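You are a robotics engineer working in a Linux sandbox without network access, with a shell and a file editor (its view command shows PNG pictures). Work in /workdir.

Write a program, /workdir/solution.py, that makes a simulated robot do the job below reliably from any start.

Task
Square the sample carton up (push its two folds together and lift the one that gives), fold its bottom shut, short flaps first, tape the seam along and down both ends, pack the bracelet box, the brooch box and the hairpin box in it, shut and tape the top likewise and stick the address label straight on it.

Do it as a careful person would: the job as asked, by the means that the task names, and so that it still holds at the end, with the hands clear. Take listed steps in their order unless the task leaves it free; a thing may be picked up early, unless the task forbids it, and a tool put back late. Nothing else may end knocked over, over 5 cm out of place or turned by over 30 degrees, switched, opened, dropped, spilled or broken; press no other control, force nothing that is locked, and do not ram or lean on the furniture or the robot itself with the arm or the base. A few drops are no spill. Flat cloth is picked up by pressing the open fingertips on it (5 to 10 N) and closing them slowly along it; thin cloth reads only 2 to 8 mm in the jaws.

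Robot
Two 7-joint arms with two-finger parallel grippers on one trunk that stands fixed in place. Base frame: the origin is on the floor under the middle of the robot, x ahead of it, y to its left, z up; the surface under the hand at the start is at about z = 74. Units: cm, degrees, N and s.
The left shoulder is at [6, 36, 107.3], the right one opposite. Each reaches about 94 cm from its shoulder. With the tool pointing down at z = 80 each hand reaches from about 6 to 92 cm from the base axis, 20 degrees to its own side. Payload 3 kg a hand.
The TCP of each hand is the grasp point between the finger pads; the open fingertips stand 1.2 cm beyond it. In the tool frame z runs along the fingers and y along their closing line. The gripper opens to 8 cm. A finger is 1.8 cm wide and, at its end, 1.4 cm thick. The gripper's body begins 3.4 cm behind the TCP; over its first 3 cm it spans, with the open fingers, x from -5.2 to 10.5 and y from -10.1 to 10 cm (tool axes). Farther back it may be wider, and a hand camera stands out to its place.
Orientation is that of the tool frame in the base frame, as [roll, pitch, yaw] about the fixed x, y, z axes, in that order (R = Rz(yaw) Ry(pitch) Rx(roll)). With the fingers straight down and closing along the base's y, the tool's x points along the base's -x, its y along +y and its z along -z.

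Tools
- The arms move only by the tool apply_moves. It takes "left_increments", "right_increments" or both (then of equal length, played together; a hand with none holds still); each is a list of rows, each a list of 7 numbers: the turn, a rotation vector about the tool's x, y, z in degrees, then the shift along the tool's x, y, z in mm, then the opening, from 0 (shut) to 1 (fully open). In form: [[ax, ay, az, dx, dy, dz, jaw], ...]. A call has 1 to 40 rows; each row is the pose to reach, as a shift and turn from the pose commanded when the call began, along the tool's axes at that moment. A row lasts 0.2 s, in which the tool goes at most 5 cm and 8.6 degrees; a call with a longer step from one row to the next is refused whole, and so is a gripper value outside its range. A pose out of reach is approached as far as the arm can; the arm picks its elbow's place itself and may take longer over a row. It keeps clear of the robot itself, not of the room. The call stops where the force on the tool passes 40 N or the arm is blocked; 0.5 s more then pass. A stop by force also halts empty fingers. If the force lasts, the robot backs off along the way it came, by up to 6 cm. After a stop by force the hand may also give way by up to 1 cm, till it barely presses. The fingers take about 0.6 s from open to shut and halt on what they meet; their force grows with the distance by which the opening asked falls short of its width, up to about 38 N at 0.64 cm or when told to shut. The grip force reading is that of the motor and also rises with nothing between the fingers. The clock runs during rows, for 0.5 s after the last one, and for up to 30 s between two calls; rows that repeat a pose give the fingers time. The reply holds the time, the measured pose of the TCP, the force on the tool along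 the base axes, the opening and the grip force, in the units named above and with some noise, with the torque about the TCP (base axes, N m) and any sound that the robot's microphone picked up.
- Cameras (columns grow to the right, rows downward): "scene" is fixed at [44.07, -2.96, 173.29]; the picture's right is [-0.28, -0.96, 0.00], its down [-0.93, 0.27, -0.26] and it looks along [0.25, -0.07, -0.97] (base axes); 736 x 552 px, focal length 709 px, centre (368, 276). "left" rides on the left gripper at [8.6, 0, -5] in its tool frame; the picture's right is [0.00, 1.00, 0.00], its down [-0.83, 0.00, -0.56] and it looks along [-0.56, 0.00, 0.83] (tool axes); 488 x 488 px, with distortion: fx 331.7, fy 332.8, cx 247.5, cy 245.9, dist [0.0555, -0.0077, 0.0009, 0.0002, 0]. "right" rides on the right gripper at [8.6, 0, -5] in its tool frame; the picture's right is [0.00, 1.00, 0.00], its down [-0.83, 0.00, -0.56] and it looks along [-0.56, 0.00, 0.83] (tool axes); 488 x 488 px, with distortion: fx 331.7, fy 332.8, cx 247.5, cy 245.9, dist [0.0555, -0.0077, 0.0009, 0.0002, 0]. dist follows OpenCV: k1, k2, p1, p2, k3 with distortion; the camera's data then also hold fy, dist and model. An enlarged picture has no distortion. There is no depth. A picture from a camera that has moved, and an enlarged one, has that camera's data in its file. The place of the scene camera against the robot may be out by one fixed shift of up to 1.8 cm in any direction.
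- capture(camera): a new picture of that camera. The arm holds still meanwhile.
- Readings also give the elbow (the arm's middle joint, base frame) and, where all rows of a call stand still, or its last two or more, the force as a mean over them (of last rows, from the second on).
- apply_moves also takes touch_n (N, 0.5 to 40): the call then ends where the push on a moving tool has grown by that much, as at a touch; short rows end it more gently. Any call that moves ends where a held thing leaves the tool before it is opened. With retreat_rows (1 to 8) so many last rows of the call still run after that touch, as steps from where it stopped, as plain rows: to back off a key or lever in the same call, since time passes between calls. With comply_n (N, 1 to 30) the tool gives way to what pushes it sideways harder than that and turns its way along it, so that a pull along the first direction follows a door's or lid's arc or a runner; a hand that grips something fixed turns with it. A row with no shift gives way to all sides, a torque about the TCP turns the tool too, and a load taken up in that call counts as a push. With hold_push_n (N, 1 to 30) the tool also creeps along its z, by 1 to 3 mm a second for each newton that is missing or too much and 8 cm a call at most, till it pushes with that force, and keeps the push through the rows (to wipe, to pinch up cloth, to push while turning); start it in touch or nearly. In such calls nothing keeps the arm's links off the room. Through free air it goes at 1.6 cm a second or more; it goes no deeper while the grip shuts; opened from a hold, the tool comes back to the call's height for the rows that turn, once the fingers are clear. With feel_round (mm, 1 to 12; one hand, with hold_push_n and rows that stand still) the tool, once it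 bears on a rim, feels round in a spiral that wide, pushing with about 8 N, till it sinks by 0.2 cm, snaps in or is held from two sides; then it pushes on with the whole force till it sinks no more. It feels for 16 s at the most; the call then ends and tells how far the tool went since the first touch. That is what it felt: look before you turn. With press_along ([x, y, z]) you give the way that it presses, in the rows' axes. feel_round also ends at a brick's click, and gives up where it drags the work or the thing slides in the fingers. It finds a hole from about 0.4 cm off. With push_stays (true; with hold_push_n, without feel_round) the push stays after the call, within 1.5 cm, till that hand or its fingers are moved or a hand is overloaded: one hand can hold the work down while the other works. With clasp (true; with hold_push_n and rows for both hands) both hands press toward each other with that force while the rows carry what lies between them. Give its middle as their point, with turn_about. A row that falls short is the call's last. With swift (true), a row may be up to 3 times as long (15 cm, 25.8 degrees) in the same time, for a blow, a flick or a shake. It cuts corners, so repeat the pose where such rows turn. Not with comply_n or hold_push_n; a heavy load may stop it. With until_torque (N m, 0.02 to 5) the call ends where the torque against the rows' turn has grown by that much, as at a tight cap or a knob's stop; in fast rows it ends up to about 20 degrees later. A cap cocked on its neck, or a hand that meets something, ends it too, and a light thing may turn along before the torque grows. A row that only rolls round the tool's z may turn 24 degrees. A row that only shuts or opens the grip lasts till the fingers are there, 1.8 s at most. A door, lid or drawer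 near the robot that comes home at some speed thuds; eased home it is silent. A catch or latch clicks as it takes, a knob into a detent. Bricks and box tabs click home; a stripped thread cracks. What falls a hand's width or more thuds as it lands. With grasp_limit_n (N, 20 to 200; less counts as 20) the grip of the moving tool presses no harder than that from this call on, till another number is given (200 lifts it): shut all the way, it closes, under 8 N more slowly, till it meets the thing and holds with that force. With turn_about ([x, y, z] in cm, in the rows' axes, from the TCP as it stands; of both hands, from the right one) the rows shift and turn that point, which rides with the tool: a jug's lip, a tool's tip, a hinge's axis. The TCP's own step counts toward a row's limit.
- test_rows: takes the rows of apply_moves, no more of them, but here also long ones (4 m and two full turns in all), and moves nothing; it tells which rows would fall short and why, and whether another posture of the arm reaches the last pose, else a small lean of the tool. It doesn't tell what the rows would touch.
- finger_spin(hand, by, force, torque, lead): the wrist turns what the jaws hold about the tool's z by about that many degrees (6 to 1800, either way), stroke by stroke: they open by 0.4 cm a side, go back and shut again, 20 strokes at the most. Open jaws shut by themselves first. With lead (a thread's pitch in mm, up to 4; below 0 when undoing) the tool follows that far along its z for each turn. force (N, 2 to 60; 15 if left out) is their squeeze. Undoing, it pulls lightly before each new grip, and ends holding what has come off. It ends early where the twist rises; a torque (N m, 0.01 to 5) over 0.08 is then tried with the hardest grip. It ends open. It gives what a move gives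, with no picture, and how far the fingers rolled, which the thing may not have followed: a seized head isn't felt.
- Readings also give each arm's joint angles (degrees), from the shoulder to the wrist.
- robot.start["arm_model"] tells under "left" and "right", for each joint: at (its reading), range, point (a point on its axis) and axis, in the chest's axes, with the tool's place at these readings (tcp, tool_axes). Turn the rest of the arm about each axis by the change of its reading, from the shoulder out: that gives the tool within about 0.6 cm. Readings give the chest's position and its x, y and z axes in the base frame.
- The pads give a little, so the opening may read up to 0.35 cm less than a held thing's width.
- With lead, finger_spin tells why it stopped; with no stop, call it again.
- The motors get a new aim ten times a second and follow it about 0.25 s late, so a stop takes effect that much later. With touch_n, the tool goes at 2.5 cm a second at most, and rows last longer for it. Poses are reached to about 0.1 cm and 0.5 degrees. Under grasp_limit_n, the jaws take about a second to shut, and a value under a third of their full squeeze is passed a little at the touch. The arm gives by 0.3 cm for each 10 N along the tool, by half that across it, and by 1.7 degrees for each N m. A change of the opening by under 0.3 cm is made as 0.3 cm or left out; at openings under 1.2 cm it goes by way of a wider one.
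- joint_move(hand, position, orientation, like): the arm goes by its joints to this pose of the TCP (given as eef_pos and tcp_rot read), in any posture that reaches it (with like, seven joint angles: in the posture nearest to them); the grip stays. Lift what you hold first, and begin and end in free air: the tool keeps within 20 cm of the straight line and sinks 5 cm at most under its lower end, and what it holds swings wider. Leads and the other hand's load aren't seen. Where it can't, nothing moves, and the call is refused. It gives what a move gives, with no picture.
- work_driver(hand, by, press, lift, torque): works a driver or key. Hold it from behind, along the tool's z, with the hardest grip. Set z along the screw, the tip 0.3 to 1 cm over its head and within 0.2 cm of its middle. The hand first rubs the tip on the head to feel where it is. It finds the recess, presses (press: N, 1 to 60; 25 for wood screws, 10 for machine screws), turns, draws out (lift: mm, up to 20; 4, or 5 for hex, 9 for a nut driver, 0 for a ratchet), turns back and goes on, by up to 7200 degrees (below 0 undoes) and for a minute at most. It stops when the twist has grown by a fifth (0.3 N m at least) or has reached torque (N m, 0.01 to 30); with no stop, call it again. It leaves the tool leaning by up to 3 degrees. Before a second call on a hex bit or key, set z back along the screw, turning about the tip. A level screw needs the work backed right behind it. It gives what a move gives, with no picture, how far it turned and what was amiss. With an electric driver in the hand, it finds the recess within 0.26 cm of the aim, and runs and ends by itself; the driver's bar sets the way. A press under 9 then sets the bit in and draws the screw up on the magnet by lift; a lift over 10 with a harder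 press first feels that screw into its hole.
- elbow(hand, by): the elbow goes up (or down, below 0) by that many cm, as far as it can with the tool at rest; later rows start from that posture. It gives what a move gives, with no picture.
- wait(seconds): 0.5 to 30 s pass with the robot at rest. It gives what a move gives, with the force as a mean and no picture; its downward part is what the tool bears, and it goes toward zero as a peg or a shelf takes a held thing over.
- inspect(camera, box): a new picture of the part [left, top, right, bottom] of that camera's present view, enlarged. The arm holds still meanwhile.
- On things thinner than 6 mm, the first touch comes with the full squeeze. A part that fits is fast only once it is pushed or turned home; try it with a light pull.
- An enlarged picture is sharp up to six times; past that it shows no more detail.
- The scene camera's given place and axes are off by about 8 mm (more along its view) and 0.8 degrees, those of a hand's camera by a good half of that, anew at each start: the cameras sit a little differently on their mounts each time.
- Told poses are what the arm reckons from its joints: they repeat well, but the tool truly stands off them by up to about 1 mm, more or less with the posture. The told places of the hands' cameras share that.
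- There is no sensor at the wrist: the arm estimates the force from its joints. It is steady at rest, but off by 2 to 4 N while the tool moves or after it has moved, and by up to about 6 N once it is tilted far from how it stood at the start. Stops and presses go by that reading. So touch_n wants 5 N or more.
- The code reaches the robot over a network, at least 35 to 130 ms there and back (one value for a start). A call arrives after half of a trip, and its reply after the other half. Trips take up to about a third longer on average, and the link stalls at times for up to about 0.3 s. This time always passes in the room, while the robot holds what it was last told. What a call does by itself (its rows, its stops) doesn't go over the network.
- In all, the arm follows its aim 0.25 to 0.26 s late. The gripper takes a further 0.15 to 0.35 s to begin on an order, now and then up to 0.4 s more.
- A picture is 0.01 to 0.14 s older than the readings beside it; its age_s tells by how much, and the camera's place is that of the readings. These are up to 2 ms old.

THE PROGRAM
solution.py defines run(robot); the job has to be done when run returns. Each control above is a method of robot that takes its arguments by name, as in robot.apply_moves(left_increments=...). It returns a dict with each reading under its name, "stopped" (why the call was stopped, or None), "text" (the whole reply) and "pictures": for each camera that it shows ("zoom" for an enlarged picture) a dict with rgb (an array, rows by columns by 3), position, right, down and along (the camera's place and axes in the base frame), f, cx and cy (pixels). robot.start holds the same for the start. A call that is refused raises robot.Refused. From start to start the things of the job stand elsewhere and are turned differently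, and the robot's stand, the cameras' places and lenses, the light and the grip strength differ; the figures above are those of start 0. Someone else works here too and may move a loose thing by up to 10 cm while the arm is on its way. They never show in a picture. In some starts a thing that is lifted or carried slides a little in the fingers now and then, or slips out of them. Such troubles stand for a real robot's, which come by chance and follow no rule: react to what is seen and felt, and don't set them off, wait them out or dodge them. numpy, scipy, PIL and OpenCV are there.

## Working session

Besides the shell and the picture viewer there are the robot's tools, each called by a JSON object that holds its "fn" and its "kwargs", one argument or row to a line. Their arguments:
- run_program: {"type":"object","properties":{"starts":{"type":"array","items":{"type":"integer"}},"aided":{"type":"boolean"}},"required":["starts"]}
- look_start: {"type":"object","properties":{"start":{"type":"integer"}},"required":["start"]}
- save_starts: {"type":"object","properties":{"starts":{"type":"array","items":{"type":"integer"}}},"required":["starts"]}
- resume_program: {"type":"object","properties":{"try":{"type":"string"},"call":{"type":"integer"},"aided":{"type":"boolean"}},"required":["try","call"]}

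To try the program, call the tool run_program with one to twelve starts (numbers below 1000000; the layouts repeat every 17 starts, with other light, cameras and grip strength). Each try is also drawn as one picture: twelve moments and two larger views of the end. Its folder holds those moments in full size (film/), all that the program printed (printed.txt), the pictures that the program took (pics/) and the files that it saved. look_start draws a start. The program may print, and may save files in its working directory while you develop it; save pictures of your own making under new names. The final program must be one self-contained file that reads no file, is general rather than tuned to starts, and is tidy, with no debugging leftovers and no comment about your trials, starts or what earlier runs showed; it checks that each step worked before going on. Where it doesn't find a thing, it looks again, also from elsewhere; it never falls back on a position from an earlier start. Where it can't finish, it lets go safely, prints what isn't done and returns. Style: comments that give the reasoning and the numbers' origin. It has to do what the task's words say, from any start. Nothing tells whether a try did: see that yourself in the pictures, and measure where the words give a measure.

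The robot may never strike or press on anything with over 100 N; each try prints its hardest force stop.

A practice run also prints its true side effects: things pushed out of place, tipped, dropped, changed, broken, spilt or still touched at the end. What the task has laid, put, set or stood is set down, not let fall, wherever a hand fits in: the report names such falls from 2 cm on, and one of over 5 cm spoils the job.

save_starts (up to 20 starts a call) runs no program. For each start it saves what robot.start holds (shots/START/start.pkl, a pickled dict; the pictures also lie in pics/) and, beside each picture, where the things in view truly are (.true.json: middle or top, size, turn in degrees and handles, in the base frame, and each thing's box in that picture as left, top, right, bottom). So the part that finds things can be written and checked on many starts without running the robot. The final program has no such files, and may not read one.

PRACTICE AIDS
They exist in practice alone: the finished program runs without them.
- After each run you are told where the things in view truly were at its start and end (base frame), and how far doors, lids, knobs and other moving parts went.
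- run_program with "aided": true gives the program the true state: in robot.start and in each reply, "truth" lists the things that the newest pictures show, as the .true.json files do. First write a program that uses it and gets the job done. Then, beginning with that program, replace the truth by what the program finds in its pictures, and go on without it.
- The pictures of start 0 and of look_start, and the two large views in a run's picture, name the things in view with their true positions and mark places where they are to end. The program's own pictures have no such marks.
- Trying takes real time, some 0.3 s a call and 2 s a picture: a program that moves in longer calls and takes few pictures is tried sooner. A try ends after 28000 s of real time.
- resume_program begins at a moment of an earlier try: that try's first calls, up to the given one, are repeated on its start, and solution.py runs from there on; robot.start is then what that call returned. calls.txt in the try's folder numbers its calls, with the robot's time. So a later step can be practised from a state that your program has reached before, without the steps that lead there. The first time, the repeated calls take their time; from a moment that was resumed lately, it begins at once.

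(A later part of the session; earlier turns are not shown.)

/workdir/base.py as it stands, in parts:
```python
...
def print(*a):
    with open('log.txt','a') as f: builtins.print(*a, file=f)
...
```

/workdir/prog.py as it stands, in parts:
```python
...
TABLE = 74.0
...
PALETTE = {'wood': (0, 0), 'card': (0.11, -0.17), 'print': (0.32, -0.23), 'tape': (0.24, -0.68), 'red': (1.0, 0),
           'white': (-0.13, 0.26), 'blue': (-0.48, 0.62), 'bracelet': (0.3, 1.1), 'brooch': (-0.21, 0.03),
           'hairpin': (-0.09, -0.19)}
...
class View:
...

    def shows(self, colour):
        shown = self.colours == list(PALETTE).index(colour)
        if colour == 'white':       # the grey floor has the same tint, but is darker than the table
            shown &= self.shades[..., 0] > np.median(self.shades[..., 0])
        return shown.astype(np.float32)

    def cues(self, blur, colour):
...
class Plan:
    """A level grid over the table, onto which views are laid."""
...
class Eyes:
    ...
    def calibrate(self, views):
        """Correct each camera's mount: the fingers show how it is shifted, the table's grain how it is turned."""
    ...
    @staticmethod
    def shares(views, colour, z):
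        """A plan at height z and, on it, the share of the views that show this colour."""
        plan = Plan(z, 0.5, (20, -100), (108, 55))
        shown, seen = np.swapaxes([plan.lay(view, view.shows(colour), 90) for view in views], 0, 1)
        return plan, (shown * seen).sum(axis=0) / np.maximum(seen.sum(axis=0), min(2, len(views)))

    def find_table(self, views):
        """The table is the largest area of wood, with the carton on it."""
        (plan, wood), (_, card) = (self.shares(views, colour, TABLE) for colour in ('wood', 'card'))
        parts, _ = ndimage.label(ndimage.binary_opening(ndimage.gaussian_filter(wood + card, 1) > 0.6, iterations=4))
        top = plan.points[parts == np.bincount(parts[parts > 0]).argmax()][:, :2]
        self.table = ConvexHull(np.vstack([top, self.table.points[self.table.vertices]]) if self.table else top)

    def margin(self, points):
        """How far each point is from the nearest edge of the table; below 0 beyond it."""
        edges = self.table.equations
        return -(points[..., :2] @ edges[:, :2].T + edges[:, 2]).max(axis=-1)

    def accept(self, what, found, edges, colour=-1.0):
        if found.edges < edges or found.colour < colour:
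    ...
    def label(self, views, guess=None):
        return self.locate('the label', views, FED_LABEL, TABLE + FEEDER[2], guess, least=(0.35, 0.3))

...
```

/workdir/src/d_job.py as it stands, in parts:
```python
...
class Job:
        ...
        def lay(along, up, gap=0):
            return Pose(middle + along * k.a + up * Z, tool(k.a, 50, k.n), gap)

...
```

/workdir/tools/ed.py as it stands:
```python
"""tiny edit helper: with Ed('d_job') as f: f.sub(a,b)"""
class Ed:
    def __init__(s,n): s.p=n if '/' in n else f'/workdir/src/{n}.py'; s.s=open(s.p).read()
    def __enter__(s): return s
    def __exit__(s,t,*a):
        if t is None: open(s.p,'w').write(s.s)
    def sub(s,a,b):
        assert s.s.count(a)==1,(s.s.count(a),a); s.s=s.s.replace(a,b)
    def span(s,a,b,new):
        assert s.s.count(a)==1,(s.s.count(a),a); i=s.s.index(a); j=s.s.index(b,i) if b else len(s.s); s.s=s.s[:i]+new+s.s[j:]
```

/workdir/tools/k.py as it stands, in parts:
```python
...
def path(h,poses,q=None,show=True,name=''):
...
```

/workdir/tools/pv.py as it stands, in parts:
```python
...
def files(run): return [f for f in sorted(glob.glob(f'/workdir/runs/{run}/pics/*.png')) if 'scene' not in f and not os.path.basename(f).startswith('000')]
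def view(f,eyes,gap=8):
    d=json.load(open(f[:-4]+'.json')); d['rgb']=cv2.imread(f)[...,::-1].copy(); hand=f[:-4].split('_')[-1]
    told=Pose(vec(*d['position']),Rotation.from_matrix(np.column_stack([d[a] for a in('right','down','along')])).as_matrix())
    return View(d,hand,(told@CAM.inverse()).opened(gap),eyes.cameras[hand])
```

```bash
cd /workdir; sed -n 300,700p src/c_eyes.py; grep -n "margin\|find_table" src/*.py
```

```text
    def likeliest(self, what, views, shape_of, searches):
        """Of what the searches find, the one whose edges the views bear out best."""
        def support(candidate):
            overlay = Overlay(views, lambda values: shape_of(candidate), np.zeros(1), 0.08)
            return overlay.scores(np.zeros((1, 1)))[0, 0] / overlay.length
        found = []
        for search in searches:
            with contextlib.suppress(Snag):
                found.append(search())
        if not found:
            raise Snag(f'{what} is not to be seen')
        return max(found, key=support)

    def locate(self, what, views, shape, z, guess=None, mark=0 * X, period=360, least=(0.3, 0.25)):
        """The pose of a shape that lies level at height z. The search starts from patches of its colour.

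        `mark` is the middle of the largest such patch in the shape's axes. Where a thing really lies, it has
        about 1.5 times the `least` shares of edges and colour; elsewhere the edges come to 0.1.
        """
        plan, share = self.shares(views, shape.colour, z + shape.spots[0, 2])
        density = ndimage.gaussian_filter(share, 5) - ndimage.gaussian_filter(share, 16)    # no wide areas
        density *= np.where(self.margin(plan.points) > -6, 1, 0.2)      # the room has all colours
        starts = []
        if guess:
            starts.append((*guess.place(mark)[:2], guess.heading))
            density *= np.linalg.norm(plan.points[..., :2] - starts[0][:2], axis=2) < 18
        for _ in range(1 if guess else 4):
            seed = plan.points.reshape(-1, 3)[density.argmax()]
            density *= np.linalg.norm(plan.points - seed, axis=2) > 12
            # From near by, too little of a long thing shows to tell its ends apart.
            headings = guess.heading + np.arange(-60, 91, 30) if guess else range(0, period, 30)
            starts += [(*seed[:2], heading) for heading in headings]

        def pose_of(values):
            return lying_at((*values[:2], z), values[2]) @ lying_at(-level(mark), 0)
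        found = fit(views, lambda values: shape.at(pose_of(values)), starts, (4, 4, 18))
        pose = pose_of(self.accept(what, found, *least))
        return lying_at(pose.p, guess.heading + wrap(pose.heading - guess.heading, period)) if guess else pose

    def box(self, name, views, guess=None):
        return self.locate(f'the {name} box', views, box_shape(name), TABLE + BOXES[name][2] / 2, guess, period=180)

    def fallen_box(self, name, views):
        """After a fall a box may also stand on a long side, with its lid facing either way."""
        side = Pose(0 * X, turned(X, 90))
        return self.likeliest(f'the {name} box', views, box_shape(name).at, [
            lambda: self.box(name, views),
            lambda: self.locate('the box', views, box_shape(name, True).at(side), TABLE + BOXES[name][1] / 2) @ side])

    def gun(self, views, guess=None):
        """The gun's pose. It lies on its plate, or as high and as tilted as the guess."""
        guess_pose = guess or lying_at(GUN_LEVEL * Z, 0)
        tilt = Pose(0 * X, turned(Z, -guess_pose.heading) @ guess_pose.R)
        mark = ROLL if on_its_plate(guess_pose) else 0 * X
        return self.locate('the tape gun', views, GUN.at(tilt), guess_pose.p[2], guess and guess @ tilt.inverse(),
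                           tilt.place(mark), least=(0.4, 0.12)) @ tilt

    def rough_guns(self, views):
        """Three poses that put the gun's handle on blue in the views, and its roll and roller on tape."""
        def evidence(*colours):
            # Bare wood rules a point out; behind anything else it may be hidden.
            images = [cv2.GaussianBlur(1.3 * sum(map(view.shows, colours)) - 0.7 * view.shows('wood') - 0.3, (0, 0), 2)
                      * view.usable for view in views]
            return lambda points: sum(view.read(image, view.project(points)) for view, image in zip(views, images))
        blue, tape = evidence('blue'), evidence('blue', 'tape')
        grid = np.vstack([Plan(z, 1.5).points for z in np.arange(TABLE + 1.5, TABLE + 28, 1.5)])
        # The higher a point, the fewer views see it and the likelier it is a blue thing far off in the room.
        likely = blue(grid) - 9 * (self.margin(grid) < -4) - 0.03 * grid[..., 2]
        model = np.vstack([np.linspace(-5 * X, 5 * X, 5), ring(ROLL, 4)[:-1:4], ROLLER])
        random = np.random.default_rng(0)
        for _ in range(3):
            seed = grid.reshape(-1, 3)[likely.argmax()]
            likely[np.linalg.norm(grid - seed, axis=2) < 9] = -99
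            p, R = seed + 3 * random.normal(size=(15000, 3)), Rotation.from_quat(random.normal(size=(15000, 4)))
            for spread in (1.5, 1, 0.7, 0.4, 0.2):
                points = p[:, None] + model @ R.inv().as_matrix()
                scores = (blue(points[:, :5]).mean(axis=1) + tape(points[:, 5:]).mean(axis=1)
                          - 9 * (points[..., 2].min(axis=1) < TABLE))
                best = np.repeat(np.argsort(-scores)[:100], 50)
                shift, turn = spread * random.normal(size=(2, len(best), 3))
                p, R = p[best] + shift, R[best] * Rotation.from_rotvec(turn * (0.3, 0.08, 0.08))
            yield Pose(p[0], R[0].as_matrix())

    def fallen_gun(self, views):
        """After a fall the gun may rest in any way, also on or against another thing."""
        return self.likeliest('the tape gun', views, GUN.at, [lambda: self.gun(views), lambda: self.tumbled_gun(views)])

    def tumbled_gun(self, views):
        """Colours tell where handle and roll are; the edges settle how it is turned about the line between them."""
        spindle = lying_at(ROLL, heading_of(ROLL))

        def pose_of(values):
            return posed(values[:3], values[3:]) @ spindle.inverse()

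        def refined(rough):
            starts = [(*rough.p, roll, *rough.angles[1:]) for roll in range(0, 360, 30)]
            return fit(views, lambda values: GUN.at(pose_of(values)), starts, (3, 3, 3, 18, 15, 15), keep=6)
        found = max((refined(pose @ spindle) for pose in self.rough_guns(views)), key=lambda found: found.score)
        # A score of 500 takes two views; in a single one the room can mimic the gun.
        gun = pose_of(self.accept('the tape gun', found, 0.33 if found.score > 500 else 1))
        return lying_at(gun.at_height(GUN_LEVEL).p, gun.heading) if on_its_plate(gun) else gun

    def label(self, views, guess=None):
        return self.locate('the label', views, FED_LABEL, TABLE + FEEDER[2], guess, least=(0.35, 0.3))

    def leaflet(self, views):
        """It stands at the back of the table and faces the robot."""
        def pose_of(values):
            return lying_at((*values[:2], TABLE), values[2])
        starts = list(itertools.product(range(78, 103, 8), range(-48, 1, 8), (-10, 10)))
        found = fit(views, lambda values: LEAFLET.at(pose_of(values)), starts, (4, 4, 10), keep=8)
        return pose_of(self.accept('the leaflet', found, 0.15))

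    def stuck_label(self, views, guess):
        return self.locate('the label on the carton', views, BARE_LABEL, guess.p[2], guess, period=180)

    def lying_carton(self, views, skew):
        k = Carton(0 * X, 0, skew=skew)
        shape = k.shape().at(lying_at(-TABLE * Z, 0))
        pose = self.locate('the carton', views, shape, TABLE, mark=7.5 * X, least=(0.2, 0.05))
        return replace(k, c=level(pose.p), heading=pose.heading)

    def stray_carton(self, views, guess, loose, swing):
        """A standing carton that may be anywhere. The search starts where most views show its browns."""
        (plan, *_), shares = zip(*(self.shares(views, colour, TABLE + 5) for colour in ('card', 'print', 'tape')))
        density = ndimage.gaussian_filter(sum(shares) * (self.margin(plan.points) > 0), 10, mode='constant')
        x, y, _ = plan.points.reshape(-1, 3)[density.argmax()]

        def carton_of(values):
            return replace(guess, c=vec(*values[:2], 0), heading=values[2])
        found = fit(views, lambda values: carton_of(values).shape(),
                    [(x, y, guess.heading + off) for off in range(-90, 90, 30)], (6, 6, 15))
        return self.carton(views, carton_of(found.values), loose, swing)

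    def carton(self, views, guess, loose=(), swing=30):
        """Measure the carton's place, and then, together with it, each loose angle up to `swing` off the guess."""
        k = guess
        for name in (None, *loose):
            def carton_of(values):
                moved = replace(k, c=vec(*values[:2], 0), heading=values[2])
                if name == 'skew':
                    return replace(moved, skew=values[3])
                return moved.folded(**{name: values[3]}) if name else moved
            place = (*k.c[:2], k.heading)
            if name:
                angle, slack, least, most = (k.skew, 2, 2, 110) if name == 'skew' else (k.flaps[name], 0.3, -100, 130)
                angles = np.unique(np.clip(angle + np.arange(-swing, swing + 1, 15), least, most))
                starts = [(*place, start) for start in angles]
                found = fit(views, lambda values: carton_of(values).shape(), starts, (slack, slack, 2 * slack, 9))
            else:
                found = fit(views, lambda values: carton_of(values).shape(), [place], (11, 11, 15))
            k = carton_of(found.values)
        # Many of the carton's edges are flat joints that hardly show: a true fit comes to 0.25 to 0.45.
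        self.accept('the carton', found, 0.17)
        return k

    @staticmethod
    def shows_inside(name, view, k):
        """Whether a box is in the open carton. A lid has 40 square cm; a third of that must show."""
        inside = lying_at(k.c + (TABLE + 5) * Z, k.heading).place(spots(0 * X, LONG, WIDE, 60))
        pixels, (least, most) = view.project(inside)[None], SHADED_LIDS[name]
        tints = view.read(cv2.GaussianBlur(view.shades, (0, 0), 1), pixels)[..., 1:] - view.camera.wood
        lid = ((least < tints) & (tints < most)).all(axis=2) & view.sees(pixels)
        return lid.mean() * LONG * WIDE > 13

    @staticmethod
    def tape_gaps(views, k):
        """Where tape is lacking, judged in each hand's view of its own half of the carton.

        Tape is redder and less blue than the card beside it. In the shade of an end wall that is still
        worth 0.3 or more by the weights below, while bare card stays under 0.1.
        """
        def tan(view, line, across):
            points = np.array(line)[:, None] + across[:, None] * direction(k.heading + k.skew)
            return np.median(view.read(view.shades, view.project(points)), axis=1) @ (0, 5, -1)
        gaps, middle, beside = [], np.linspace(-1.5, 1.5, 9), np.r_[np.linspace(-6, -3.5, 5), np.linspace(3.5, 6, 5)]
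        for view in views:
            out = -k.inward(view.hand)
            top = k.c + (k.rim + CARD / 2) * Z
            for part, line in (('on the seam', [top + s * out for s in (1, 5, 9)]),
                               (f'on the {view.hand} end', [top + 11.36 * out - z * Z for z in (1.5, 2.5, 3.5)])):
                if min(tan(view, line, middle) - tan(view, line, beside)) < 0.18:
                    gaps.append(part)
        return gaps

    def gun_turn(self, view, hand):
        """How far the held gun has turned in the jaws. Only the other hand's camera, facing the nose, tells that."""
        found = fit([view], lambda values: GUN_NOSE.at(hand @ gun_grip(0, values[0]).inverse()), [(0,)], (10,))
        return self.accept("the gun's nose", found, 0.35)[0]

    def gun_slide(self, view, turn):
        """How far the held gun has slid along itself, seen from the hand that holds it."""
        found = fit([view], lambda values: GUN.at(view.tool @ gun_grip(values[0], turn).inverse()), [(0,)], (2.5,))
        return self.accept('the gun in the hand', found, 0.3)[0]
src/c_eyes.py:283:    def find_table(self, views):
src/c_eyes.py:290:    def margin(self, points):
src/c_eyes.py:321:        density *= np.where(self.margin(plan.points) > -6, 1, 0.2)      # the room has all colours
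src/c_eyes.py:367:        likely = blue(grid) - 9 * (self.margin(grid) < -4) - 0.03 * grid[..., 2]
src/c_eyes.py:425:        density = ndimage.gaussian_filter(sum(shares) * (self.margin(plan.points) > 0), 10, mode='constant')
src/d_job.py:61:        eyes.find_table(views)
src/d_job.py:168:        room = min(clearance(outline, work), self.eyes.margin(outline).min() - 1, clearance(outline, others) - 2)
src/d_job.py:233:            return min(choose(box + shift)[0], 1.5, 2 + 3 * clearance(outlines, near), self.eyes.margin(outlines).min())
src/d_job.py:247:            self.eyes.margin(box.p + width * out) / 5))
src/d_job.py:758:            return min(clearance(landing, blocks), self.eyes.margin(landing).min() - 3, 1) - 0.1 * shift @ w
src/d_job.py:762:            return (self.gun_room(gun + shift) + 2 * min(passing, 0.5) + min(self.eyes.margin(roll + shift) - 12, 0)
src/d_job.py:944:            return min(self.room_at_label(shift), self.eyes.margin(outline).min() + 2, clearance(outline, others), 3)
```

```bash
cd /workdir; sed -n 1,330p src/d_job.py
```

```text
# ---------------------------------------------------------------- the job

class Job:
    """The steps. Each looks before it touches and checks what it has done."""

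    # With the seam at this heading the right hand can draw the gun along it while the left holds the flaps.
    SEAM = -60
    # With its elbow turned in, the left arm's wrist stays clear of its limits while it pushes on the left end wall.
    ELBOW_IN = [80, 17, -70, 110, 53, 94, -129]
    # The boxes in their order: the TCP's place in the carton along a and n, its height, the camera's heading from a.
    # The hairpin box's lower end comes down 0.4 cm past the edge of the bottom's short flap, so that it cannot catch.
    PACKING = {'brooch': (1.9, -2.0, 80.8, 194), 'hairpin': (-2.45, 2.45, 80.8, 10), 'bracelet': (0, 1.25, 81.0, -90)}

    def __init__(self, robot):
        self.arms = Arms(robot)
        self.eyes = Eyes(self.arms)
        self.troubles = Snag, robot.Refused
        self.carton = self.gun = self.gun_home = self.label = self.leaflet = None
        self.next_carton = None     # what the step in hand is about to make of the carton
        self.boxes = {}             # those on the table
        self.packed = []
        self.creased, self.taped = set(), set()     # the carton's stages in which that has been done
        self.tape_gaps = {}         # for each of them, once it has been checked
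        self.labelled = False
        self.put_down = None        # how to be rid of what a hand holds
        self.flat_place = self.work_place = None
        self.tries = collections.Counter()
        self.random = np.random.default_rng(0)

    def pick(self, options, merit):
        """One of the options with the most merit. Chance decides among near equals, so that a second try differs."""
        return max(options, key=lambda option: merit(option) + 0.2 * self.random.random())

    # ------------------------------------------------------------ looking round

    def look_round(self, setbacks):
        """Three views from each hand.

        After a setback they come from other places, and three more cover the carton's top and the table's ends.
        """
        arms, views = self.arms, []
        shift, turn = ((0, 0), (4, 25), (-4, -20))[setbacks % 3]
        stations = [(50, 36, 114, 0, 16), (60, 46, 110, 90, 0), (66, 30, 108, 155, 0)]
        if setbacks:
            stations = [(55, 22, 122, 90, 0), (50, 42, 114, -100 - turn, 0), (68, 38, 112, -45 - turn, 10)] + stations
        arms.rise(110, *HANDS)
        for x, y, z, yaw, lean in stations:
            # Mirrored about y = -19, the middle of the things' usual spread.
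            arms.hop({hand: Pose(vec(x + shift, -19 + side * y, z), tool(X, lean, -direction(-side * (yaw + turn))),
                                 OPEN) for hand, side in (('right', -1), ('left', 1))}, 108)
            views += self.eyes.look(*HANDS)
        return views

    def take_stock(self, setbacks):
        """Find all the things afresh."""
        eyes, views = self.eyes, self.look_round(setbacks)
        if not eyes.table:
            eyes.calibrate(views)
        eyes.find_table(views)
        self.gun = (eyes.fallen_gun if setbacks else eyes.gun)(views)
        try:
            self.label, self.leaflet = eyes.label(views), eyes.leaflet(views)
        except Snag:
            # Later on the carton may hide them. The label is looked at again before it is taken.
            if not self.label:
                raise
        self.find_carton(views)
        if self.boxes and self.carton.stage == 'upright':
            self.note_packed(self.view_carton())      # a box that has slipped may have fallen into it
        find_box = eyes.fallen_box if setbacks else eyes.box
        self.boxes = {name: find_box(name, views) for name in BOXES if name not in self.packed}
        if self.carton.stage == 'lying':
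            # The flat carton and the right hand beside it need 25.5 cm from the gun; farther right than
            # y = -26 the left hand would not reach. The standing carton keeps 8 cm to the left of that.
            y = max(self.gun.place(GUN.strokes()[0])[:, 1].max() + 25.5, -26)
            self.flat_place, self.work_place = vec(57, y, 0), vec(55, np.clip(y + 8, -15, -10), 0)

    def find_carton(self, views):
        """Of the states that the carton may be in, take the one that fits best."""
        eyes = self.eyes
        searches = [functools.partial(search, views, k, () if k.stage in self.taped else k.loose, 120)
                    for k in (self.carton, self.next_carton) if k for search in (eyes.carton, eyes.stray_carton)]
        if not self.taped:
            searches += [functools.partial(eyes.lying_carton, views, skew) for skew in (2, 20)[:1 + len(searches)]]
        k = self.carton = eyes.likeliest('the carton', views, Carton.shape, searches)
        self.next_carton = None
        if all(side in k.loose and k.flaps[side] > 91 for side in SHORT_FLAPS):
            self.creased.add(k.stage)

    def view_carton(self, *loose, hands=HANDS, apart=13):
        """Look at the carton from beyond its ends and measure its place and the angles named as loose."""
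        k = self.carton
        z = max(104, k.height + 16)
        goals = {'right': Pose(k.c + apart * k.a + z * Z, upright(k.a), OPEN),
                 'left': Pose(k.c - apart * k.a + z * Z, upright(-k.a), OPEN)}
        self.arms.hop({hand: goal for hand, goal in goals.items() if hand in hands}, z)
        views = self.eyes.look(*hands)
        self.carton, self.next_carton = self.eyes.carton(views, k, loose), None
        return views

    # ------------------------------------------------------------ gift boxes

    def fixtures(self):
        """The feeder with the label's overhang, and the leaflet's front."""
        return [(self.label @ lying_at((1.3, 0, -FEEDER[2] / 2), 0), FEEDER + 2.6 * X),
                (self.leaflet @ PANEL @ lying_at(-5 * Z, 0), (28.2, 42, 10))]

    def open_carton_block(self, c, heading):
        """The upright carton with its long flaps spread."""
        return (lying_at(c + (TABLE + 8.7) * Z, heading), vec(LONG + 1, WIDE + 2 * FLAP + 1, 17.4))

    def work_blocks(self):
        """The room near the table that the carton, the hands and the gun will sweep."""
        blocks = [patch(self.work_place, self.SEAM, 24, 32), patch(self.work_place, self.SEAM, 50, 8)]
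        if self.carton.stage == 'lying':
            blocks += [patch(pose.p, pose.heading, 37, 24.6) for pose in self.drag_way()]
            blocks += [patch(self.flat_place, -90, 48, 24.6), patch(self.flat_place, -90, 61, 4)]    # hands, camera
        return blocks

    @staticmethod
    def box_outline(name, box):
        return box.place(spots(0 * X, *BOXES[name][:2], 5))

    def obstacles(self, name):
        """What stands in the way of a hand that takes this box."""
        blocks = self.fixtures() + [(box, BOXES[other]) for other, box in self.boxes.items() if other != name]
        if self.carton.stage == 'upright':
            blocks.append(self.open_carton_block(self.carton.c, self.carton.heading))
        return blocks

    def solids(self, but=None):
        """Everything on the table, as blocks."""
        gun = [(self.gun @ pose, size) for pose, size in (HANDLE, GUN_BODY) if but != 'gun']
        boxes = [(box, BOXES[name]) for name, box in self.boxes.items() if name != but]
        return self.fixtures() + gun + boxes + (self.carton.solids() if but != 'carton' else [])

    @staticmethod
    def box_grip(name, end, inset, lean, depth):
        """A hand's pose in the box's axes: `inset` from one end, leaning to the other, tips `depth` below the lid."""
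        length, width, height = BOXES[name]
        return Pose(vec(end * (inset - length / 2), 0, height / 2 + TIP - depth), tool(end * X, lean, end * X),
                    min(OPEN, width + 2.4))

    def room_for(self, hand, pose, blocks):
        arms = self.arms
        return min(clearance(arms.outline(hand, pose), blocks), arms.spare_reach(hand, pose),
                   1 + arms.spare_roll(hand, pose) / 15)

    def packing_grips(self, name):
        """The hand's body is wider than the carton, so the TCP stays 6 cm over its floor.

        The two boxes that go on the floor are held by one end and hang aslant, so that their other end
        reaches down to it. The bracelet box goes on top of them and is held level.
        """
        inset, lean, depth = (4.0, 0, 1.9) if name == 'bracelet' else (1.3, 20, 1.2)
        return [self.box_grip(name, end, inset, lean, depth) for end in (1, -1)]

    def parking_grips(self, name):
        return [self.box_grip(name, end, BOXES[name][0] / 2 + off, lean, 1.9)
                for lean, off in ((0, 0), (15, 0), (0, -2), (0, 2), (25, 0)) for end in (1, -1)]

    def spot_quality(self, name, box, work):
        """Room left, in cm, for a box that waits here until it is packed."""
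        outline = self.box_outline(name, box)
        others = self.obstacles(name)
        room = min(clearance(outline, work), self.eyes.margin(outline).min() - 1, clearance(outline, others) - 2)
        if room > -3:
            others.append(self.open_carton_block(self.work_place, self.SEAM))
            room = min(room, max(self.room_for('left', box @ grip, others) for grip in self.packing_grips(name)))
        return room

    def boxes_in_the_way(self):
        work = self.work_blocks()
        return [name for name, box in self.boxes.items() if self.spot_quality(name, box, work) < 0.5]

    def clear_workplace(self):
        """Move a gift box out of the room that the work on the carton needs."""
        name = max(self.boxes_in_the_way(), key=lambda name: self.boxes[name].p[1])
        work, blocks = self.work_blocks(), self.obstacles(name)

        def choose(box):
            # The left hand does it if it can; the right one only gets a box part of the way.
            return max(((min(self.room_for(hand, box @ grip, blocks), enough), hand, grip)
                        for hand, enough in (('left', 1.5), ('right', 0.5))
                        for grip in self.parking_grips(name)), key=first)

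        def merit(spot):
            # Up to 2 cm of room count; beyond that, spots far out on the left leave most for the next box.
            return (min(self.spot_quality(name, spot, work), 2)
                    + 3 * min(self.room_for(hand, spot @ grip, blocks) - 1, 0)
                    + 0.02 * spot.p[1] - 1e-4 * angle_between(spot.R, self.boxes[name].R))
        hand, grip = self.take_box(name, choose)
        spot = max((lying_at((x, y, self.boxes[name].p[2]), heading) for x in range(40, 82, 2)
                    for y in range(0, 44 if hand == 'left' else 22, 2) for heading in range(0, 360, 45)), key=merit)
        self.set_box(hand, name, grip, spot)
        self.boxes[name] = self.eyes.box(name, self.eyes.look(hand), spot)

    def slide(self, hand, way, z):
        """Press the fingertips on something whose top is at about height z and draw it along the table."""
        arms = self.arms
        arms.go(hand, way[0] + 4 * Z)
        if arms.go(hand, way[0] + 0.8 * Z, step=0.5, touch_n=12):
            raise Snag(f'something is in the way of the {hand} hand')
        if not arms.go(hand, way[0].at_height(z + TIP - 0.8), step=0.12, touch_n=6):
            raise Snag('there is nothing under the fingertips')
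        arms.shift(hand, -0.25 * Z)      # 8 N, at the arm's 0.3 cm per 10 N
        sunk = (arms.aim[hand].p[2] - way[0].p[2]) * Z
        arms.go(hand, [pose + sunk for pose in way[1:]], step=1, turn=2)
        arms.shift(hand, 5 * Z)

    def nudge(self, point, shift, blocks, gap=0.6):
        """Slide a thing by this point of its top, with the hand and in the way that has most room."""
        options = [(hand, Pose(point + TIP * Z, tool(direction(yaw), lean, direction(yaw)), gap))
                   for lean in (0, 15, -15, -25, 30, 45) for hand in HANDS for yaw in range(0, 360, 20)]

        def merit(option):
            hand, pose = option
            return min(3, *(self.room_for(hand, pose + d, blocks) for d in (0, shift))) + pose.R[2, 2] * -2
        hand, pose = self.pick(options, merit)
        self.arms.give_way(OTHER[hand], point)
        self.arms.hop({hand: pose + 8 * Z}, max(102, self.carton.height + 14))
        self.slide(hand, [pose, pose + shift], point[2])

    def free_box(self, name, choose):
        """Slide a box by its lid away from what leaves the hand no room to grasp it."""
        box, blocks = self.boxes[name], self.obstacles(name)
        near = blocks + [(pose + 1 * Z, size) for pose, size in self.carton.shape().blocks]

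        def merit(shift):
            outlines = np.vstack([self.box_outline(name, box + t * shift) for t in (0.5, 1)])
            return min(choose(box + shift)[0], 1.5, 2 + 3 * clearance(outlines, near), self.eyes.margin(outlines).min())
        shift = max((d * direction(heading) for d in (4, 7, 10) for heading in range(0, 360, 30)), key=merit)
        self.nudge(box.p + BOXES[name][2] / 2 * Z, shift, blocks)
        self.boxes[name] = box + shift

    def boxes_on_edge(self):
        return [name for name, box in self.boxes.items() if box.R[2, 2] < 0.5]

    def tip_box(self):
        """Draw a box that stands on a long side over by its upper edge, as one tips a book."""
        name = self.boxes_on_edge()[0]
        box, blocks, (_, width, height) = self.boxes[name], self.solids(but=name), BOXES[name]
        out = self.pick([box.R[:, 2], -box.R[:, 2]], lambda out: min(
            1, clearance((box + width * out).place(spots(0 * X, BOXES[name][0], 0)), blocks) / 3,
            self.eyes.margin(box.p + width * out) / 5))
        # The fingertips follow its arc to 50 degrees; it falls over by itself past 35.
        self.nudge(box.p + width / 2 * Z + (height / 2 + 0.2) * out, width * sind(50) * out - 0.8 * Z, blocks)
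        self.take_stock(1)

    def close_in(self, hand, name, grip):
        """Come down over a box, looking at it on the way. False if it turns out to lie elsewhere."""
        def still_there(height):
            was = self.boxes[name]
            self.arms.go(hand, was @ grip + height * Z, settle=2)
            box = self.boxes[name] = self.eyes.box(name, self.eyes.look(hand), was)
            return np.linalg.norm(box.p - was.p) < 1 and angle_between(box.R, was.R) < 10
        if still_there(11):
            with contextlib.suppress(Snag):     # from so near, a box that has been moved may be out of view
                return still_there(3.5)
        return False

    def take_box(self, name, choose):
        """Look at a box from above and grasp it as `choose` says (room to spare, hand, grip)."""
        arms = self.arms
        for attempt in range(5):
            if choose(self.boxes[name])[0] < 0.4 and attempt < 2:
                self.free_box(name, choose)
            _, hand, grip = choose(self.boxes[name])
            pose = self.boxes[name] @ grip
            high = max(102, self.carton.height + 14)
            if np.linalg.norm(level(arms.aim[hand].p - pose.p)) > 12 or angle_between(arms.aim[hand].R, pose.R) > 30:
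                if self.carton.stage != 'upright' or np.linalg.norm(level(arms.aim[OTHER[hand]].p - pose.p)) < 30:
                    arms.park(OTHER[hand])
                arms.hop({hand: pose.at_height(high)}, high)
            if self.close_in(hand, name, grip) and not arms.go(hand, self.boxes[name] @ grip, step=0.2, touch_n=8):
                # Told to shut, the jaws would strike the card; an opening 0.7 cm under its width squeezes with 17 N.
                width = BOXES[name][1]
                arms.grip(hand, width - 0.7, grasp_limit_n=20)
                if abs(arms.width(hand) - width) < 0.45:
                    self.put_down = functools.partial(self.set_box, hand, name, grip, self.boxes[name])
                    return hand, grip
                arms.grip(hand, grip.gap)
            arms.go(hand, arms.aim[hand].at_height(pose.p[2] + 11))
        raise Snag(f'could not grasp the {name} box')

    def carry_box(self, hand, name, grip, goal):
        """The way leaves room for the box to swing down in the jaws."""
        edges = grip.inverse().place(box_shape(name).strokes()[0])
        load = np.vstack([edges @ turned(Y, angle) for angle in (0, 30, 60)])
        self.arms.carry(hand, goal + 3 * Z, load, self.solids(but=name))

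    def set_box(self, hand, name, grip, spot):
        arms, pose = self.arms, spot @ grip
        self.carry_box(hand, name, grip, pose)
        arms.go(hand, pose.opened(None) + 2 * Z)
        arms.go(hand, pose.opened(None) + (-0.3 * Z), step=0.25, touch_n=6)
        self.put_down = None
        arms.grip(hand, pose.gap)
        arms.go(hand, pose + 11 * Z, settle=2)

    def pack(self):
        """Brooch and hairpin box go side by side on the floor, the bracelet box across them.

        So all stay 0.5 cm or more clear of the short flaps, which swing down past level when they are creased.
        """
        arms = self.arms
        name = self.next_box()
        along, across, z, turn = self.PACKING[name]

        def choose(box):
            return max(((self.room_for('left', box @ grip, self.obstacles(name)), 'left', grip)
                        for grip in self.packing_grips(name)), key=first)

        def goal():
            k = self.carton
            return Pose(k.c + along * k.a + across * k.n + z * Z, upright(direction(k.heading + turn)))
        self.view_carton(hands=['right'], apart=24)
        _, grip = self.take_box(name, choose)
        self.carry_box('left', name, grip, goal())
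        self.carton = self.eyes.carton(self.eyes.look(*HANDS), self.carton)
        arms.go('left', [goal().at_height(arms.aim['left'].p[2]), goal() + 4 * Z], step=2)
        if arms.go('left', goal(), step=0.4, touch_n=8) and arms.pose('left').p[2] > z + 1.5:
            raise Snag(f'the {name} box does not go into the carton')
        self.put_down = None
        arms.grip('left', BOXES[name][1] + 0.5)
        arms.go('left', goal().at_height(100), settle=2)
        self.note_packed(self.eyes.look('left'))
        if name not in self.packed:
```

```bash
cd /workdir; cat tools/pv.py; ls runs | tail -40; cat > tools/t_table2.py <<'EOF'
import sys; sys.path.insert(0,'/workdir/tools')
from pv import *
from multiprocessing import Pool
def one(run):
    fs=files(run); e=Eyes(None); V=[view(f,e) for f in fs[:6]]
    try: e.calibrate(V)
    except Snag as s: print(run,s)
    for v in V: v.__dict__.pop('colours',None)
    plan=Plan(TABLE,0.5,(20,-100),(108,55))
    ims=[]
    for v in V:
        m=v.shows('wood')+v.shows('card')
        ref=np.median(v.shades[...,0][(m*v.usable)>0])
        rel=(v.shades[...,0]-ref)
        r,ok=plan.lay(v,rel,90); mm,_=plan.lay(v,m,90)
        im=cv2.applyColorMap(np.uint8(np.clip((r+1.5)/2*255,0,255)),cv2.COLORMAP_JET)*(ok&(mm>.5))[...,None]
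        ims.append(np.uint8(im[::-1,::-1]))
    return np.hstack(ims)
if __name__=='__main__':
    R=Pool(2).map(one,sys.argv[1:])
    cv2.imwrite('/workdir/view/tab2.jpg',np.vstack(R))
EOF
python3 tools/t_table2.py $(cd runs; ls -d 128_start200 128_start195 128_start201 128_start198 128_start199 128_start194)
```

```text
"""views from an unaided run's pics folder"""
import sys,glob,json,os; sys.path.insert(0,'/workdir')
import dev, prog as P
from prog import *
CAM=Pose(vec(8.6,0,-5),Rotation.from_matrix(np.column_stack([(0,1,0),(-.83,0,-.56),(-.56,0,.83)])).as_matrix())
def files(run): return [f for f in sorted(glob.glob(f'/workdir/runs/{run}/pics/*.png')) if 'scene' not in f and not os.path.basename(f).startswith('000')]
def view(f,eyes,gap=8):
    d=json.load(open(f[:-4]+'.json')); d['rgb']=cv2.imread(f)[...,::-1].copy(); hand=f[:-4].split('_')[-1]
    told=Pose(vec(*d['position']),Rotation.from_matrix(np.column_stack([d[a] for a in('right','down','along')])).as_matrix())
    return View(d,hand,(told@CAM.inverse()).opened(gap),eyes.cameras[hand])
123_start167
123_start168
124_start164
125_start164
126_start169
126_start170
126_start171
126_start172
126_start173
126_start174
126_start175
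126_start176
126_start177
126_start178
126_start179
126_start180
127_start181
127_start182
127_start183
127_start184
127_start185
127_start186
127_start187
127_start188
127_start189
127_start190
127_start191
127_start192
128_start193
128_start194
128_start195
128_start196
128_start197
128_start198
128_start199
128_start200
128_start201
128_start202
128_start203
128_start204
128_start195 the right camera could not be calibrated on the table
```

View /workdir/view/tab2.jpg

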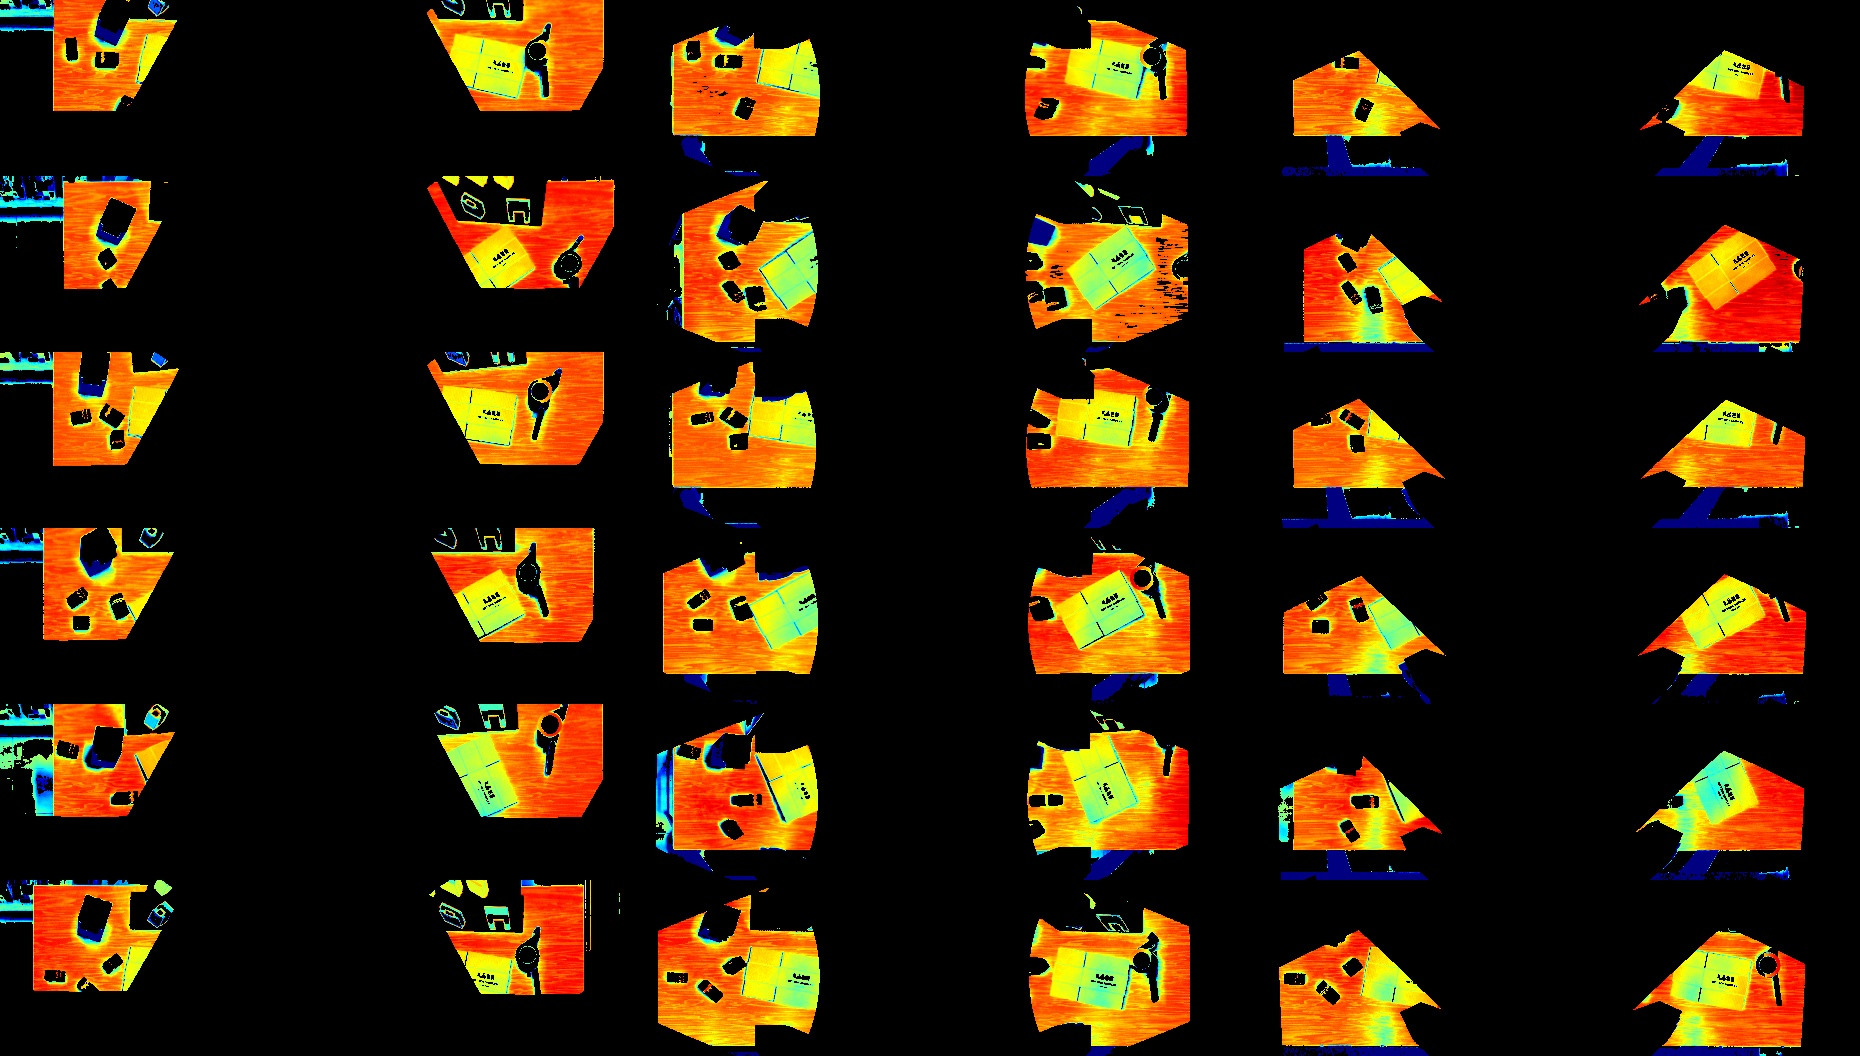

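```bash
cd /workdir; cat > /tmp/e.py <<'EOF'
from ed import Ed
with Ed('c_eyes') as f:
    f.sub('''    def shows(self, colour):
        shown = self.colours == list(PALETTE).index(colour)
        if colour == 'white':       # the grey floor has the same tint, but is darker than the table
            shown &= self.shades[..., 0] > np.median(self.shades[..., 0])
        return shown.astype(np.float32)
''','''    def shows(self, colour, well_lit=False):
        """Where the picture has this colour; if `well_lit`, with at least two thirds of its full brightness."""
        shown, light = self.colours == list(PALETTE).index(colour), self.shades[..., 0]
        if colour == 'white':       # the grey floor has the same tint, but is darker than the table
            shown &= light > np.median(light)
        if well_lit and shown.any():
            shown &= light > np.percentile(light[shown], 85) + np.log(2 / 3)
        return shown.astype(np.float32)
''')
    f.sub('''    def shares(views, colour, z):''','''    def shares(views, colour, z, well_lit=False):''')
    f.sub('''plan.lay(view, view.shows(colour), 90) for''','''plan.lay(view, view.shows(colour, well_lit), 90) for''')
    f.sub('''        """The table is the largest area of wood, with the carton on it."""
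        (plan, wood), (_, card) = (self.shares(views, colour, TABLE) for colour in ('wood', 'card'))
        parts, _ = ndimage.label(ndimage.binary_opening(ndimage.gaussian_filter(wood + card, 1) > 0.6, iterations=4))
        top = plan.points[parts == np.bincount(parts[parts > 0]).argmax()][:, :2]
''','''        """The table is the largest area of wood, with the carton on it.

        In warm light the floor beside it can have that tint too. But the floor is only half as bright,
        so the outline goes round the well lit wood alone.
        """
        def area(share):
            return ndimage.binary_opening(ndimage.gaussian_filter(share, 1) > 0.6, iterations=4)
        (plan, wood), (_, card) = (self.shares(views, colour, TABLE) for colour in ('wood', 'card'))
        parts, _ = ndimage.label(area(wood + card))
        lit = area(self.shares(views, 'wood', TABLE, well_lit=True)[1])
        top = plan.points[lit & (parts == np.bincount(parts[parts > 0]).argmax())][:, :2]
''')
EOF
PYTHONPATH=tools python3 /tmp/e.py; python3 -c "import dev"; time python3 tools/t_table.py 128 127 126 | cut -c1-100 | sort -n
```

```text
0 126_start170 [np.float64(35.5), np.float64(36.0), np.float64(36.0), np.float64(36.0)] {'left': arr
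0 127_start187 [np.float64(35.5), np.float64(36.5), np.float64(36.5), np.float64(36.5)] {'left': arr
0 128_start204 [np.float64(35.5), np.float64(36.5), np.float64(36.5), np.float64(36.5)] {'left': arr
1 126_start171 [np.float64(27.5), np.float64(27.5), np.float64(27.5), np.float64(27.5)] {'left': arr
1 127_start188 [np.float64(27.5), np.float64(27.5), np.float64(27.5), np.float64(27.5)] {'left': arr
2 126_start172 [np.float64(27.5), np.float64(27.5), np.float64(27.5), np.float64(27.5)] {'left': arr
2 127_start189 [np.float64(27.5), np.float64(27.5), np.float64(27.5), np.float64(27.5)] {'left': arr
3 126_start173 [np.float64(22.5), np.float64(22.5), np.float64(22.5), np.float64(22.5)] {'left': arr
3 127_start190 [np.float64(22.0), np.float64(22.0), np.float64(22.0), np.float64(22.0)] {'left': arr
4 126_start174 [np.float64(34.5), np.float64(36.0), np.float64(36.0), np.float64(36.0)] {'left': arr
4 127_start191 [np.float64(35.0), np.float64(36.0), np.float64(36.0), np.float64(36.0)] {'left': arr
5 126_start175 [np.float64(35.5), np.float64(36.5), np.float64(36.5), np.float64(36.5)] {'left': arr
5 127_start192 [np.float64(35.5), np.float64(36.5), np.float64(36.5), np.float64(36.5)] {'left': arr
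6 126_start176 [np.float64(22.5), np.float64(22.5), np.float64(22.5), np.float64(22.5)] {'left': arr
6 128_start193 [np.float64(22.5), np.float64(22.5), np.float64(22.5), np.float64(22.5)] {'left': arr
7 126_start177 [np.float64(27.5), np.float64(27.5), np.float64(27.5), np.float64(27.5)] {'left': arr
7 128_start194 [np.float64(27.5), np.float64(27.5), np.float64(27.5), np.float64(27.5)] {'left': arr
8 126_start178 [np.float64(22.5), np.float64(22.5), np.float64(22.5), np.float64(22.5)] {'left': arr
8 128_start195 [np.float64(22.5), np.float64(22.5), np.float64(22.5), np.float64(22.5)] {'left': arr
9 126_start179 [np.float64(35.0), np.float64(36.0), np.float64(36.0), np.float64(36.0)] {'left': arr
9 128_start196 [np.float64(36.0), np.float64(36.5), np.float64(36.5), np.float64(36.5)] {'left': arr
10 126_start180 [np.float64(32.5), np.float64(32.5), np.float64(32.5), np.float64(32.5)] {'left': ar
10 128_start197 [np.float64(32.5), np.float64(32.5), np.float64(32.5), np.float64(32.5)] {'left': ar
11 127_start181 [np.float64(27.5), np.float64(27.5), np.float64(27.5), np.float64(27.5)] {'left': ar
11 128_start198 [np.float64(27.5), np.float64(27.5), np.float64(27.5), np.float64(27.5)] {'left': ar
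12 127_start182 [np.float64(32.5), np.float64(32.5), np.float64(32.5), np.float64(32.5)] {'left': ar
12 128_start199 [np.float64(32.5), np.float64(32.5), np.float64(32.5), np.float64(32.5)] {'left': ar
13 127_start183 [np.float64(27.5), np.float64(27.5), np.float64(27.5), np.float64(27.5)] {'left': ar
13 128_start200 [np.float64(27.0), np.float64(27.0), np.float64(27.0), np.float64(27.0)] {'left': ar
14 127_start184 [np.float64(35.5), np.float64(36.0), np.float64(36.0), np.float64(36.0)] {'left': ar
14 128_start201 [np.float64(35.0), np.float64(35.5), np.float64(35.5), np.float64(35.5)] {'left': ar
15 127_start185 [np.float64(35.5), np.float64(36.5), np.float64(36.5), np.float64(36.5)] {'left': ar
15 128_start202 [np.float64(34.5), np.float64(36.0), np.float64(36.0), np.float64(36.0)] {'left': ar
16 126_start169 [np.float64(22.5), np.float64(22.5), np.float64(22.5), np.float64(22.5)] {'left': ar
16 127_start186 [np.float64(22.5), np.float64(22.5), np.float64(22.5), np.float64(22.5)] {'left': ar
16 128_start203 [np.float64(22.5), np.float64(22.5), np.float64(22.5), np.float64(22.5)] {'left': ar
128_start202 the left camera could not be calibrated on the table
real	0m58.128s
user	1m41.060s
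sys	0m5.086s
```

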